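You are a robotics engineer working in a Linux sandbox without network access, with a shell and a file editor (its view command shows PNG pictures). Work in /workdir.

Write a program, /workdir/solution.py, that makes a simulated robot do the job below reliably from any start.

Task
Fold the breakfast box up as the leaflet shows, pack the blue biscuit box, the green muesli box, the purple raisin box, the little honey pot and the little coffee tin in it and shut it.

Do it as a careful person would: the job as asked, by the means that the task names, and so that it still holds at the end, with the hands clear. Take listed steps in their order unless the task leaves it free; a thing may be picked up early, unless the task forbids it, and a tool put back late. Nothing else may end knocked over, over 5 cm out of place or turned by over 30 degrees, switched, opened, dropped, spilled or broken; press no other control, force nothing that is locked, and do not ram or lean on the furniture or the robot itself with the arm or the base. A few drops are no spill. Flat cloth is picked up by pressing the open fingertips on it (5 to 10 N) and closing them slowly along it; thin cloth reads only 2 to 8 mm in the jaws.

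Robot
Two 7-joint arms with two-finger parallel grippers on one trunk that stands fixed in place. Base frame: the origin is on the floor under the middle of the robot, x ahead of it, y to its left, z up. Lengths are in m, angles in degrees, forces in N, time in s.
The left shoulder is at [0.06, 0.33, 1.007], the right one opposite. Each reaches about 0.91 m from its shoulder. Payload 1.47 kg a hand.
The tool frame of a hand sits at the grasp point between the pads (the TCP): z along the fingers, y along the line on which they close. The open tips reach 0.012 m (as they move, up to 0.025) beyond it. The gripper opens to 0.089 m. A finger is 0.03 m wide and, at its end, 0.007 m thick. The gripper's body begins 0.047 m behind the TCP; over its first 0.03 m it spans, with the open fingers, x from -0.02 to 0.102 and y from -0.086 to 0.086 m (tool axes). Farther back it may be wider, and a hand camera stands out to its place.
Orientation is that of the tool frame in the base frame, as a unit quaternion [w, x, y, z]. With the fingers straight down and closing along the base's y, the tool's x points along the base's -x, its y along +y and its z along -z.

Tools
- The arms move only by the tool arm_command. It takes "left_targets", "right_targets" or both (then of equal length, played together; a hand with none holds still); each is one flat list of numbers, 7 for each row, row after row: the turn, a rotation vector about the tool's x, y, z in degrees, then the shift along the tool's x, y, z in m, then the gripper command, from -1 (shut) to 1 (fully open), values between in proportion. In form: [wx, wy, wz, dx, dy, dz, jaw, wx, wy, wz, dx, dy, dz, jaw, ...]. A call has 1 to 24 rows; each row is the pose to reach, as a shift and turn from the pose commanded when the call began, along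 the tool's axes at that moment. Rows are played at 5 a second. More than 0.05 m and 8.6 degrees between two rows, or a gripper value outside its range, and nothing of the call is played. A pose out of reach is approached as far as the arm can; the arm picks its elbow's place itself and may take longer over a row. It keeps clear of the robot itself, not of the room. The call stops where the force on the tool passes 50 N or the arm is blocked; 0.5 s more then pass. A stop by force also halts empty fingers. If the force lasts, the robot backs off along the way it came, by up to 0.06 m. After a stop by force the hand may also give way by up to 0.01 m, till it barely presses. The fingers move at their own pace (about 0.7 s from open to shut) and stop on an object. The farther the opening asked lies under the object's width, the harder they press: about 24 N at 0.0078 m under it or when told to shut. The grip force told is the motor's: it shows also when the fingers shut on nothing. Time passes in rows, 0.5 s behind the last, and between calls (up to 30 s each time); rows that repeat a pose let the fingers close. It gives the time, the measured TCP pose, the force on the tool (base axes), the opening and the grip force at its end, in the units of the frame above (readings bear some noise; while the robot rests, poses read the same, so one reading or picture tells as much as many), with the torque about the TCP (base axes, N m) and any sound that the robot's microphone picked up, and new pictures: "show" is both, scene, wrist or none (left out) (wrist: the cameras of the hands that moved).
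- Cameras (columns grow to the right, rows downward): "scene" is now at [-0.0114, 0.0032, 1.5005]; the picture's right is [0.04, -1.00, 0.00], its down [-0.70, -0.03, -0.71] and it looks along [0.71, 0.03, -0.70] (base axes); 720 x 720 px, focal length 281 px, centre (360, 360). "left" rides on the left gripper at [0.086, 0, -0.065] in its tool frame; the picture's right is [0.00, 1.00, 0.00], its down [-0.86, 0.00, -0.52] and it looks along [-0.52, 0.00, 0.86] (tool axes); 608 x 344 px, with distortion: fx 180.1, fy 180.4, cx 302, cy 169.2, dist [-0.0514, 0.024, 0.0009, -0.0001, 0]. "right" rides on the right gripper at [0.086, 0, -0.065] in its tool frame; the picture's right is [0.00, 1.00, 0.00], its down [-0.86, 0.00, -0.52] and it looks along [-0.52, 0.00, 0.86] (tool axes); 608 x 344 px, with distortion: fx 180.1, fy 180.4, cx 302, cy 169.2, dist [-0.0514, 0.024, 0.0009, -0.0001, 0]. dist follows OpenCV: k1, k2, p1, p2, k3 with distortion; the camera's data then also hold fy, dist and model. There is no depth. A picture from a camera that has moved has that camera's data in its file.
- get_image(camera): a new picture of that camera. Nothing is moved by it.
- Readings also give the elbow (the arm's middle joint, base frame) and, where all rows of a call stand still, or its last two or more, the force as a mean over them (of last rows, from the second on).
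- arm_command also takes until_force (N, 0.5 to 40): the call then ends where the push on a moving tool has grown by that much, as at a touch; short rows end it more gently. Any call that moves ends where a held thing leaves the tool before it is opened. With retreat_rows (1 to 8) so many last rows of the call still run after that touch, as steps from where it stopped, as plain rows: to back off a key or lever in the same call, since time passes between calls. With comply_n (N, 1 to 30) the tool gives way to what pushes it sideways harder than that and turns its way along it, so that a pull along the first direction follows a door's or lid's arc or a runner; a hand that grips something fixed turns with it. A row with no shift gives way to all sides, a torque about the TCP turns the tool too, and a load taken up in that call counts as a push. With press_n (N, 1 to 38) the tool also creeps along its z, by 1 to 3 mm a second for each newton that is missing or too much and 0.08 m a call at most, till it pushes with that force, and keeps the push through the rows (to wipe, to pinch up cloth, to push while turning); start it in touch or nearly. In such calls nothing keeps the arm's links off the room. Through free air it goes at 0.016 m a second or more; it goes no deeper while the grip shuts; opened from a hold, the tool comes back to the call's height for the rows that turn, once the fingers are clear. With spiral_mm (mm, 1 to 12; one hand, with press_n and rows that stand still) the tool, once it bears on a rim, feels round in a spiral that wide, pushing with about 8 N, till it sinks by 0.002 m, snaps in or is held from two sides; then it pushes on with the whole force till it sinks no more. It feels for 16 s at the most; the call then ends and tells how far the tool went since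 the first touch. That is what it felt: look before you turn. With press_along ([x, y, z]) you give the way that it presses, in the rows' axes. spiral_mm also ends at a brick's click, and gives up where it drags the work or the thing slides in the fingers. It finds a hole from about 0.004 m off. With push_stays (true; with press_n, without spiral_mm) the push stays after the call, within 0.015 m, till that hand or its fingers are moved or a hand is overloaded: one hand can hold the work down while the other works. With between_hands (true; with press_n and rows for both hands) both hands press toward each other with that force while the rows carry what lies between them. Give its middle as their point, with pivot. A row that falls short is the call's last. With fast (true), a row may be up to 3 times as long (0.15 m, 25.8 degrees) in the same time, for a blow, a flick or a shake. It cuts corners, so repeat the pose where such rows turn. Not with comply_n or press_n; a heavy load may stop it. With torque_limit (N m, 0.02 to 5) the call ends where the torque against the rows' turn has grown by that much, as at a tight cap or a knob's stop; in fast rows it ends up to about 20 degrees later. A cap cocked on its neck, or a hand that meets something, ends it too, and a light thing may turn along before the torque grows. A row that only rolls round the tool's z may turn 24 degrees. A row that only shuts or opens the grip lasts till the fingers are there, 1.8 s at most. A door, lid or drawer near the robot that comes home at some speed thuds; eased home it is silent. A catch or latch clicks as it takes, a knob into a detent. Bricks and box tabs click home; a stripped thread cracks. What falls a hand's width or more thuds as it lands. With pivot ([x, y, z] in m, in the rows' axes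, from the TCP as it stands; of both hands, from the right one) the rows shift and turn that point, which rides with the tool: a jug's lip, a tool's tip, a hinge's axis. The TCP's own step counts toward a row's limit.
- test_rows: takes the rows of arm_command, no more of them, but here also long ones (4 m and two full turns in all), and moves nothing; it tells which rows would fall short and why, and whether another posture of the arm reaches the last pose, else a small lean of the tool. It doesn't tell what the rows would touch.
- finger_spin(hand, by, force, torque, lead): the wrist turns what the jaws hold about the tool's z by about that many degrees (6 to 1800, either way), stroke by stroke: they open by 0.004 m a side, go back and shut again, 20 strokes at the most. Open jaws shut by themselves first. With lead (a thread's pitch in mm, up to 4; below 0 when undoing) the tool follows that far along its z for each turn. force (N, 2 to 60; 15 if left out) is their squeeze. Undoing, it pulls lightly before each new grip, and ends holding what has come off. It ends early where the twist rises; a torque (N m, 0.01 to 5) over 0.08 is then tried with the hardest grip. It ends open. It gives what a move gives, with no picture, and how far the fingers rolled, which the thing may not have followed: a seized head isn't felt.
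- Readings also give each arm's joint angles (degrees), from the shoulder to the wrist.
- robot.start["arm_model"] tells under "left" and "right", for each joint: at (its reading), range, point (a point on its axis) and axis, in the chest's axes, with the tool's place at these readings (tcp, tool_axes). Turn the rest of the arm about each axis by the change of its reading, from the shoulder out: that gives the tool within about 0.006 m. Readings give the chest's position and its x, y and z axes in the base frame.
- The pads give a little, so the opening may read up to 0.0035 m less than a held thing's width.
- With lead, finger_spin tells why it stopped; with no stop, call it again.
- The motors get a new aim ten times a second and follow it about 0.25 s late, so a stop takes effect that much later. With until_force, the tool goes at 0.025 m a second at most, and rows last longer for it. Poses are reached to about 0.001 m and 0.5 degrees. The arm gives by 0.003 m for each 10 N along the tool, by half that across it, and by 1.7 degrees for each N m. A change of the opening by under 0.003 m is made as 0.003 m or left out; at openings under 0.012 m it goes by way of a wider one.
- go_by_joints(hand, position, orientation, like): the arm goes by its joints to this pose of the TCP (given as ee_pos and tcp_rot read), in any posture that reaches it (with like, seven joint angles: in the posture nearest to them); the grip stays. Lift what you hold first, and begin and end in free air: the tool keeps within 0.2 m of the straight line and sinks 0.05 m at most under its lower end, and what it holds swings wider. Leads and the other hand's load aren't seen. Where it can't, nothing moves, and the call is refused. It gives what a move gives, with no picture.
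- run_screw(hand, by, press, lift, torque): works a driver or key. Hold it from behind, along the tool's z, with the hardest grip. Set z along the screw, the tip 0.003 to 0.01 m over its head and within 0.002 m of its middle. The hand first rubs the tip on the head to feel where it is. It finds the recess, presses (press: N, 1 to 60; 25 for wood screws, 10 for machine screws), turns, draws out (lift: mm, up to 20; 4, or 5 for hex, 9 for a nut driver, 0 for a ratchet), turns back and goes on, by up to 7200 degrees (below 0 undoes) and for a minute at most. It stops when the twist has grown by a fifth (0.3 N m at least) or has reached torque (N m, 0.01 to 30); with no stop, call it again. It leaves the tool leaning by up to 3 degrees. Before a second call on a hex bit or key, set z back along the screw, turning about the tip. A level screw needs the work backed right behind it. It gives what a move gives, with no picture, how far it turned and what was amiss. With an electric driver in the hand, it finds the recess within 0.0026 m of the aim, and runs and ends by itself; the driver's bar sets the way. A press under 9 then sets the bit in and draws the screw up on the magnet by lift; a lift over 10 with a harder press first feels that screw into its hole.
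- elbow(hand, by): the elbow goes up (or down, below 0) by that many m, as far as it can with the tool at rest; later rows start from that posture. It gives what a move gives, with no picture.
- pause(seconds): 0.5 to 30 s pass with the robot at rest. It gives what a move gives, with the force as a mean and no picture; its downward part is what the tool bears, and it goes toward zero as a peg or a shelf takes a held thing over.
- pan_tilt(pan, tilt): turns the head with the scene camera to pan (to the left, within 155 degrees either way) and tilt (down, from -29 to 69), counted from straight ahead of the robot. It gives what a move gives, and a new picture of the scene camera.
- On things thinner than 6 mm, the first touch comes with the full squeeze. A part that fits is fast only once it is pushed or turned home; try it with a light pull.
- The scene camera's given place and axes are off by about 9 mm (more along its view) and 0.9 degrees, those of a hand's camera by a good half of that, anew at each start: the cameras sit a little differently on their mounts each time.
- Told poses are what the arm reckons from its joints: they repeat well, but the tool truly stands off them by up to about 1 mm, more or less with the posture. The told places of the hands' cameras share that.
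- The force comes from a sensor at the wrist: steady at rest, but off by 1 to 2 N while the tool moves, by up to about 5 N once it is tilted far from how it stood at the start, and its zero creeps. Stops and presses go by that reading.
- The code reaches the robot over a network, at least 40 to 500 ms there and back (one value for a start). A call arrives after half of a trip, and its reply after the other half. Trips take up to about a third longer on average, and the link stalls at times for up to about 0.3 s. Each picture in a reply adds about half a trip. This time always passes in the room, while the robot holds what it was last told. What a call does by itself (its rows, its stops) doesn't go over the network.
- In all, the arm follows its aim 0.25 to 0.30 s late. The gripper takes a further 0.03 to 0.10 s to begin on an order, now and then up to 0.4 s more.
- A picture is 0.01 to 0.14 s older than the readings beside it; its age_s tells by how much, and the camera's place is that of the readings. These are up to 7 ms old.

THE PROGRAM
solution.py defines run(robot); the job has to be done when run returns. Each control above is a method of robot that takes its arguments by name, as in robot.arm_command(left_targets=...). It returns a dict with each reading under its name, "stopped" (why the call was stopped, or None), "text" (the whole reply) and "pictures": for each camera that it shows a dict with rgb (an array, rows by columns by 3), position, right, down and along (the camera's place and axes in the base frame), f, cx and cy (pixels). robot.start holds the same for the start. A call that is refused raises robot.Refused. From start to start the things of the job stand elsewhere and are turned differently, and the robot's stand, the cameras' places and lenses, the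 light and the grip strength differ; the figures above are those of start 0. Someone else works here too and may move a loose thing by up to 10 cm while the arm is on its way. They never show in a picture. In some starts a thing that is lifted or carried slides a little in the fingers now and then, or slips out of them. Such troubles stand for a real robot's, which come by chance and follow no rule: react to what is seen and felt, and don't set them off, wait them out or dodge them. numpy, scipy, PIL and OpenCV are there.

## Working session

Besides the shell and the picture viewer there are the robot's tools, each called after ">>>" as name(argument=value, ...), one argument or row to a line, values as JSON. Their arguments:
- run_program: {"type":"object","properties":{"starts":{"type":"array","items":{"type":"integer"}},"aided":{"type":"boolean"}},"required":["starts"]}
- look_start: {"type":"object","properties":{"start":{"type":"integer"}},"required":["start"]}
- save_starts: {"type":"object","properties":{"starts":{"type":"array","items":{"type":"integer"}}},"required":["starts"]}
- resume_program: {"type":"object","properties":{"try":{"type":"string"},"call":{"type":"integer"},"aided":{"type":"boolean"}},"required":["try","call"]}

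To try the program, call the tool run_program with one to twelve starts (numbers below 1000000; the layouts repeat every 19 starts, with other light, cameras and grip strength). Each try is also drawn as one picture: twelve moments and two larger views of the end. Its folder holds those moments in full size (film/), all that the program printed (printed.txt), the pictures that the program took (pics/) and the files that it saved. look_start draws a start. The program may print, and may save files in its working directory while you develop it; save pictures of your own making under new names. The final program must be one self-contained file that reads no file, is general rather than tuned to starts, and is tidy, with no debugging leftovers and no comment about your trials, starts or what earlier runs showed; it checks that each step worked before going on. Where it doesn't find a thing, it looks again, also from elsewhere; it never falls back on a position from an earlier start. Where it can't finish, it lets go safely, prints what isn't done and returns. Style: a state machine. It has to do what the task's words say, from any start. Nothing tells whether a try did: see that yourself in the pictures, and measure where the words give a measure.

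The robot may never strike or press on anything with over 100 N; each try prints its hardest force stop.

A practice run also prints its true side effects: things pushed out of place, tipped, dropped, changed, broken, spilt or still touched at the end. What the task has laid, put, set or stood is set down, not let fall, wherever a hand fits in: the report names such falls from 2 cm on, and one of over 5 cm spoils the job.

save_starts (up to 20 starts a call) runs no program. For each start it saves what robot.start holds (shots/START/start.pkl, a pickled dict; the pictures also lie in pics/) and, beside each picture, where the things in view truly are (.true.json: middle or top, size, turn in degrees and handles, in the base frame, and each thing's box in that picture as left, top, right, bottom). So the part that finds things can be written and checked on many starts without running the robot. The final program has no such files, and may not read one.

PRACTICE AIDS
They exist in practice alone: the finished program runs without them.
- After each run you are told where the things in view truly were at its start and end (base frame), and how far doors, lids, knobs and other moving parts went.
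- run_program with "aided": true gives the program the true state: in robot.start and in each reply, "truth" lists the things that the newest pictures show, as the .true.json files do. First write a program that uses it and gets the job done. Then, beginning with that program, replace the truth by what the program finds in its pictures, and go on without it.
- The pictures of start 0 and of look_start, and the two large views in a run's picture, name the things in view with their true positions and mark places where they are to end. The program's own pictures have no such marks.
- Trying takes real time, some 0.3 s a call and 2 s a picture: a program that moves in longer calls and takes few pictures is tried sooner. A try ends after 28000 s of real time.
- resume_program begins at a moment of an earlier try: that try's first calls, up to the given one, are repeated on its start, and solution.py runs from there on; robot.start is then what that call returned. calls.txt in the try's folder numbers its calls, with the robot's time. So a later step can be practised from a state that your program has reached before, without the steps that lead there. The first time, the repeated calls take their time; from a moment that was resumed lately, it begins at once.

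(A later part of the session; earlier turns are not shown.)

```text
truly, at the start (base frame, m): breakfast box middle [0.552, -0.001, 0.741], turned -119.0 degrees; blue biscuit box middle [0.481, 0.444, 0.75], turned 45.0 degrees; breakfast box inside top [0.554, -0.002, 0.743], turned -119.0 degrees; green muesli box middle [0.61, -0.371, 0.75], turned 8.0 degrees; purple raisin box middle [0.66, 0.207, 0.749], turned 97.0 degrees; little honey pot middle [0.576, -0.233, 0.75], turned 44.0 degrees; little coffee tin middle [0.674, 0.373, 0.75], turned 117.0 degrees; breakfast box left front ear middle [0.533, 0.155, 0.741], turned to -0.0 degrees (shut 90.0, open 0.0); breakfast box right side middle [0.49, -0.111, 0.741], turned to 0.0 degrees (shut 90.0, open 0.0); breakfast box right front ear middle [0.41, -0.066, 0.741], turned to -0.0 degrees (shut 90.0, open 0.0); breakfast box inner wall middle [0.423, 0.071, 0.741], turned to -0.0 degrees (shut 90.0, open 0.0); breakfast box right back ear middle [0.57, -0.156, 0.741], turned to 0.0 degrees (shut 90.0, open 0.0); breakfast box wall top middle [0.447, 0.058, 0.741], turned to -0.0 degrees (shut 90.0, open 0.0); breakfast box left side middle [0.614, 0.11, 0.741], turned to 0.0 degrees (shut 90.0, open 0.0); breakfast box front wall middle [0.472, 0.044, 0.741], turned to -0.0 degrees (shut 90.0, open 0.0); breakfast box right lid wing middle [0.654, -0.19, 0.741], turned to 0.0 degrees (shut 90.0, open 0.0)
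truly, at the end (base frame, m): breakfast box middle [0.503, -0.103, 0.741], turned 0.0 degrees; blue biscuit box middle [0.462, -0.08, 0.753], turned 0.0 degrees; breakfast box inside top [0.503, -0.101, 0.743], turned 0.0 degrees; green muesli box middle [0.552, -0.08, 0.753], turned 0.0 degrees; purple raisin box middle [0.505, -0.131, 0.752], turned 0.0 degrees; little honey pot middle [0.567, -0.128, 0.753], turned 14.0 degrees; little coffee tin middle [0.443, -0.128, 0.753], turned 56.0 degrees; breakfast box wall top middle [0.503, -0.167, 0.792], turned to 86.7 degrees (shut 90.0, open 0.0); breakfast box front wall middle [0.503, -0.17, 0.767], turned to 89.4 degrees (shut 90.0, open 0.0); breakfast box inner wall middle [0.503, -0.163, 0.767], turned to 92.4 degrees (shut 90.0, open 0.0); breakfast box lid flap middle [0.503, -0.159, 0.772], turned to 88.8 degrees (shut 90.0, open 0.0); breakfast box left side middle [0.401, -0.103, 0.767], turned to 89.2 degrees (shut 90.0, open 0.0); breakfast box left lid wing middle [0.406, -0.1, 0.773], turned to 90.4 degrees (shut 90.0, open 0.0); breakfast box lid middle [0.503, -0.097, 0.792], turned to 91.0 degrees (shut 90.0, open 0.0)
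truly, parts that move: breakfast box left front ear turns from 90 (shut) to 0 (open) degrees: -0 at the start, -3.4 to 143.7 on the way, 89.6 at the end; breakfast box right side turns from 90 (shut) to 0 (open) degrees: 0 at the start, 0 to 135.2 on the way, 89.2 at the end; breakfast box right front ear turns from 90 (shut) to 0 (open) degrees: -0 at the start, -1.7 to 145.3 on the way, 89.6 at the end; breakfast box inner wall turns from 90 (shut) to 0 (open) degrees: -0 at the start, -0 to 108.7 on the way, 92.4 at the end; breakfast box right back ear turns from 90 (shut) to 0 (open) degrees: 0 at the start, -1.7 to 151.9 on the way, 89.5 at the end; breakfast box wall top turns from 90 (shut) to 0 (open) degrees: -0 at the start, -0 to 98.3 on the way, 86.7 at the end; breakfast box left side turns from 90 (shut) to 0 (open) degrees: 0 at the start, 0 to 136.2 on the way, 89.2 at the end; breakfast box front wall turns from 90 (shut) to 0 (open) degrees: -0 at the start, -0.1 to 90.7 on the way, 89.4 at the end
The box is folded, packed and shut.

start 225: the program ran to its end; ended at 1199 s after 382 calls; force stops 0; side effects: none; picture: runs/068_start225/film.png
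truly, at the start (base frame, m): breakfast box middle [0.553, 0.071, 0.741], turned -106.0 degrees; blue biscuit box middle [0.521, 0.355, 0.75], turned 18.0 degrees; breakfast box inside top [0.554, 0.071, 0.743], turned -106.0 degrees; green muesli box middle [0.723, -0.302, 0.75], turned 89.0 degrees; purple raisin box middle [0.641, 0.411, 0.749], turned 34.0 degrees; little honey pot middle [0.534, -0.218, 0.75], turned 148.0 degrees; little coffee tin middle [0.723, 0.251, 0.75], turned 178.0 degrees; breakfast box right front ear middle [0.429, -0.025, 0.741], turned to -0.0 degrees (shut 90.0, open 0.0); breakfast box right side middle [0.518, -0.051, 0.741], turned to 0.0 degrees (shut 90.0, open 0.0); breakfast box right back ear middle [0.605, -0.076, 0.741], turned to 0.0 degrees (shut 90.0, open 0.0); breakfast box front wall middle [0.464, 0.096, 0.741], turned to -0.0 degrees (shut 90.0, open 0.0); breakfast box wall top middle [0.437, 0.104, 0.741], turned to -0.0 degrees (shut 90.0, open 0.0); breakfast box inner wall middle [0.41, 0.112, 0.741], turned to -0.0 degrees (shut 90.0, open 0.0); breakfast box back wall middle [0.641, 0.046, 0.741], turned to -0.0 degrees (shut 90.0, open 0.0); breakfast box right lid wing middle [0.695, -0.09, 0.741], turned to 0.0 degrees (shut 90.0, open 0.0); breakfast box left front ear middle [0.499, 0.218, 0.741], turned to -0.0 degrees (shut 90.0, open 0.0)
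truly, at the end (base frame, m): breakfast box middle [0.51, -0.103, 0.741], turned -1.0 degrees; blue biscuit box middle [0.468, -0.076, 0.753], turned -2.0 degrees; breakfast box inside top [0.51, -0.101, 0.743], turned -1.0 degrees; green muesli box middle [0.558, -0.083, 0.753], turned 0.0 degrees; purple raisin box middle [0.51, -0.128, 0.752], turned -2.0 degrees; little honey pot middle [0.572, -0.132, 0.753], turned 107.0 degrees; little coffee tin middle [0.448, -0.126, 0.753], turned 145.0 degrees; breakfast box wall top middle [0.509, -0.167, 0.792], turned to 86.4 degrees (shut 90.0, open 0.0); breakfast box front wall middle [0.509, -0.17, 0.767], turned to 89.4 degrees (shut 90.0, open 0.0); breakfast box inner wall middle [0.509, -0.163, 0.767], turned to 92.8 degrees (shut 90.0, open 0.0); breakfast box lid flap middle [0.509, -0.158, 0.771], turned to 87.2 degrees (shut 90.0, open 0.0); breakfast box left side middle [0.409, -0.101, 0.767], turned to 89.5 degrees (shut 90.0, open 0.0); breakfast box left lid wing middle [0.414, -0.097, 0.773], turned to 91.5 degrees (shut 90.0, open 0.0); breakfast box lid middle [0.51, -0.096, 0.791], turned to 92.5 degrees (shut 90.0, open 0.0)
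truly, parts that move: breakfast box right front ear turns from 90 (shut) to 0 (open) degrees: -0 at the start, -0.4 to 142.2 on the way, 89.6 at the end; breakfast box right side turns from 90 (shut) to 0 (open) degrees: 0 at the start, 0 to 134.4 on the way, 89.2 at the end; breakfast box right back ear turns from 90 (shut) to 0 (open) degrees: 0 at the start, -0.4 to 150.7 on the way, 89.4 at the end; breakfast box front wall turns from 90 (shut) to 0 (open) degrees: -0 at the start, -0.6 to 90.6 on the way, 89.4 at the end; breakfast box wall top turns from 90 (shut) to 0 (open) degrees: -0 at the start, -0 to 97.6 on the way, 86.4 at the end; breakfast box inner wall turns from 90 (shut) to 0 (open) degrees: -0 at the start, -0 to 109.2 on the way, 92.8 at the end; breakfast box back wall turns from 90 (shut) to 0 (open) degrees: -0 at the start, -1.5 to 90.5 on the way, 87.5 at the end; breakfast box right lid wing turns from 90 (shut) to 0 (open) degrees: 0 at the start, 0 to 150.8 on the way, 88.6 at the end
Trouble in folding the ears in: the little honey pot slipped out of the fingers
The box is folded, packed and shut.

start 226: the program ran to its end; ended at 1154 s after 387 calls; force stops 0; side effects: none; picture: runs/068_start226/film.png
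truly, at the start (base frame, m): breakfast box middle [0.591, -0.033, 0.741], turned -114.0 degrees; blue biscuit box middle [0.449, 0.244, 0.75], turned 31.0 degrees; breakfast box inside top [0.592, -0.033, 0.743], turned -114.0 degrees; green muesli box middle [0.381, -0.17, 0.75], turned 170.0 degrees; purple raisin box middle [0.694, 0.329, 0.749], turned 101.0 degrees; little honey pot middle [0.46, -0.189, 0.75], turned 82.0 degrees; little coffee tin middle [0.536, 0.198, 0.75], turned 71.0 degrees; breakfast box right front ear middle [0.454, -0.109, 0.741], turned to -0.0 degrees (shut 90.0, open 0.0); breakfast box right side middle [0.538, -0.148, 0.741], turned to 0.0 degrees (shut 90.0, open 0.0); breakfast box front wall middle [0.507, 0.005, 0.741], turned to -0.0 degrees (shut 90.0, open 0.0); breakfast box wall top middle [0.481, 0.017, 0.741], turned to -0.0 degrees (shut 90.0, open 0.0); breakfast box inner wall middle [0.456, 0.029, 0.741], turned to -0.0 degrees (shut 90.0, open 0.0); breakfast box right back ear middle [0.621, -0.185, 0.741], turned to 0.0 degrees (shut 90.0, open 0.0); breakfast box back wall middle [0.674, -0.071, 0.741], turned to -0.0 degrees (shut 90.0, open 0.0); breakfast box left front ear middle [0.559, 0.121, 0.741], turned to -0.0 degrees (shut 90.0, open 0.0); breakfast box right lid wing middle [0.708, -0.213, 0.741], turned to 0.0 degrees (shut 90.0, open 0.0)
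truly, at the end (base frame, m): breakfast box middle [0.492, -0.101, 0.741], turned -1.0 degrees; blue biscuit box middle [0.45, -0.075, 0.753], turned -1.0 degrees; breakfast box inside top [0.492, -0.1, 0.743], turned -1.0 degrees; green muesli box middle [0.539, -0.077, 0.753], turned 179.0 degrees; purple raisin box middle [0.493, -0.125, 0.752], turned -1.0 degrees; little honey pot middle [0.553, -0.128, 0.753], turned 52.0 degrees; little coffee tin middle [0.43, -0.126, 0.753], turned 10.0 degrees; breakfast box wall top middle [0.492, -0.165, 0.792], turned to 86.7 degrees (shut 90.0, open 0.0); breakfast box front wall middle [0.492, -0.168, 0.767], turned to 89.4 degrees (shut 90.0, open 0.0); breakfast box inner wall middle [0.492, -0.161, 0.767], turned to 92.4 degrees (shut 90.0, open 0.0); breakfast box lid flap middle [0.492, -0.157, 0.772], turned to 88.0 degrees (shut 90.0, open 0.0); breakfast box left side middle [0.39, -0.1, 0.767], turned to 89.3 degrees (shut 90.0, open 0.0); breakfast box left lid wing middle [0.396, -0.097, 0.774], turned to 91.6 degrees (shut 90.0, open 0.0); breakfast box lid middle [0.492, -0.094, 0.792], turned to 91.7 degrees (shut 90.0, open 0.0)
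truly, parts that move: breakfast box right front ear turns from 90 (shut) to 0 (open) degrees: -0 at the start, -1.7 to 144 on the way, 89.6 at the end; breakfast box right side turns from 90 (shut) to 0 (open) degrees: 0 at the start, 0 to 135.2 on the way, 89.2 at the end; breakfast box front wall turns from 90 (shut) to 0 (open) degrees: -0 at the start, -0.5 to 90.7 on the way, 89.4 at the end; breakfast box wall top turns from 90 (shut) to 0 (open) degrees: -0 at the start, -0 to 98.5 on the way, 86.7 at the end; breakfast box inner wall turns from 90 (shut) to 0 (open) degrees: -0 at the start, -0 to 109.2 on the way, 92.4 at the end; breakfast box right back ear turns from 90 (shut) to 0 (open) degrees: 0 at the start, -1.7 to 151.9 on the way, 89.4 at the end; breakfast box back wall turns from 90 (shut) to 0 (open) degrees: -0 at the start, -1.5 to 90.5 on the way, 87.8 at the end; breakfast box left front ear turns from 90 (shut) to 0 (open) degrees: -0 at the start, -0.8 to 145.9 on the way, 89.6 at the end
The box is folded, packed and shut.
```

```bash
cd /workdir && md5sum solution.py v/main_068.py && cat dev/ends.py && python3 dev/ends.py '068_*' && for d in runs/068_*; do echo "$d: $(tr '\n' '|' < $d/printed.txt)"; done
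```

```text
bfd29d417c08da666a3b17cc56107854  solution.py
bfd29d417c08da666a3b17cc56107854  v/main_068.py
import sys,glob
from PIL import Image,ImageDraw
ds=sorted(glob.glob('/workdir/runs/'+sys.argv[1])); W=Image.new('RGB',(300*6,215*((len(ds)+2)//3)))
for k,d in enumerate(ds):
    fs=sorted(f for f in glob.glob(d+'/pics/*.png') if 'scene' not in f)[-2:]
    for i,f in enumerate(fs):
        im=Image.open(f).convert('RGB').crop((150,10,450,225)); ImageDraw.Draw(im).text((3,3),d[-3:],fill=(255,255,0))
        W.paste(im,((k%3*2+i)*300,k//3*215))
W.save('/tmp/ends.png')
runs/068_start209: The box is folded, packed and shut.|
runs/068_start211: Trouble in packing the things: something is in the way of the left hand|The box is folded, packed and shut.|
runs/068_start213: The box is folded, packed and shut.|
runs/068_start215: The box is folded, packed and shut.|
runs/068_start216: Trouble in locking the front wall: the right hand has not got hold|The box is folded, packed and shut.|
runs/068_start217: The box is folded, packed and shut.|
runs/068_start219: Trouble in folding the ears in: the green muesli box slipped out of the fingers|The box is folded, packed and shut.|
runs/068_start220: The box is folded, packed and shut.|
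runs/068_start221: The box is folded, packed and shut.|
runs/068_start223: The box is folded, packed and shut.|
runs/068_start225: Trouble in folding the ears in: the little honey pot slipped out of the fingers|The box is folded, packed and shut.|
runs/068_start226: The box is folded, packed and shut.|
```

View /tmp/ends.png

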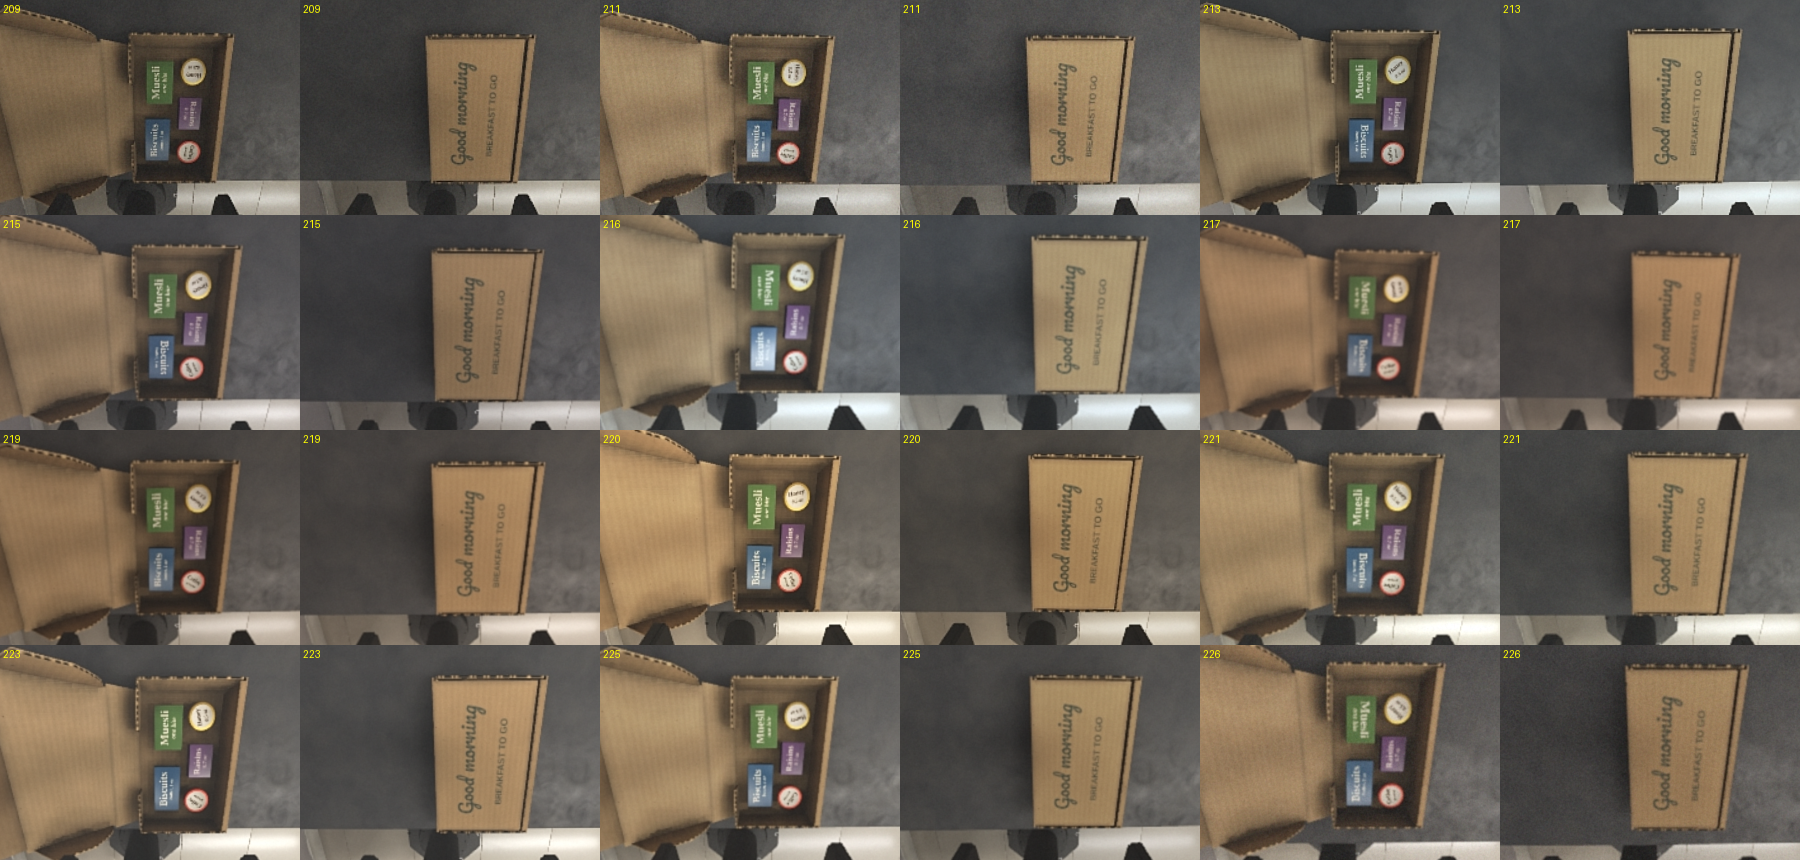

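View /workdir/runs/068_start216/film.png

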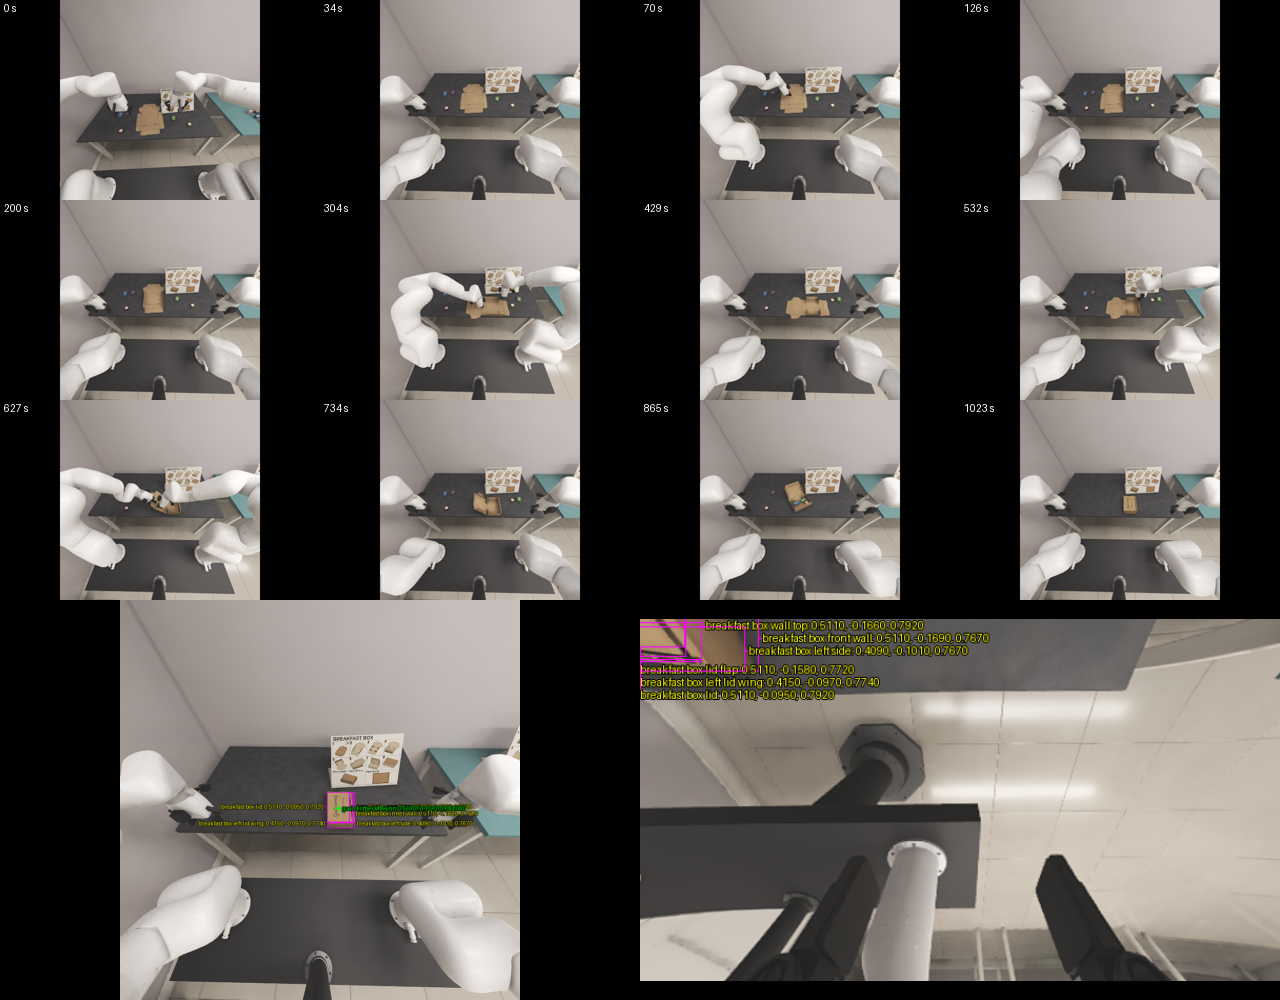

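```bash
cd /workdir && cmp solution.py runs/068_start226/solution.py && echo same-as-tested; grep -n "^import\|^from" solution.py; grep -n -i "truth\|open(\|pickle\|imwrite\|/workdir\|debug\|todo" solution.py; grep -c "print(" solution.py; wc -l solution.py
```

```text
same-as-tested
6:import re
7:from collections import Counter, namedtuple
8:from contextlib import suppress
9:from functools import cache, partial
10:from itertools import groupby, islice, product
12:import cv2
13:import numpy as np
14:from scipy.optimize import least_squares
15:from scipy.spatial.distance import cdist
16:from scipy.spatial.transform import Rotation
3
1991 solution.py
```

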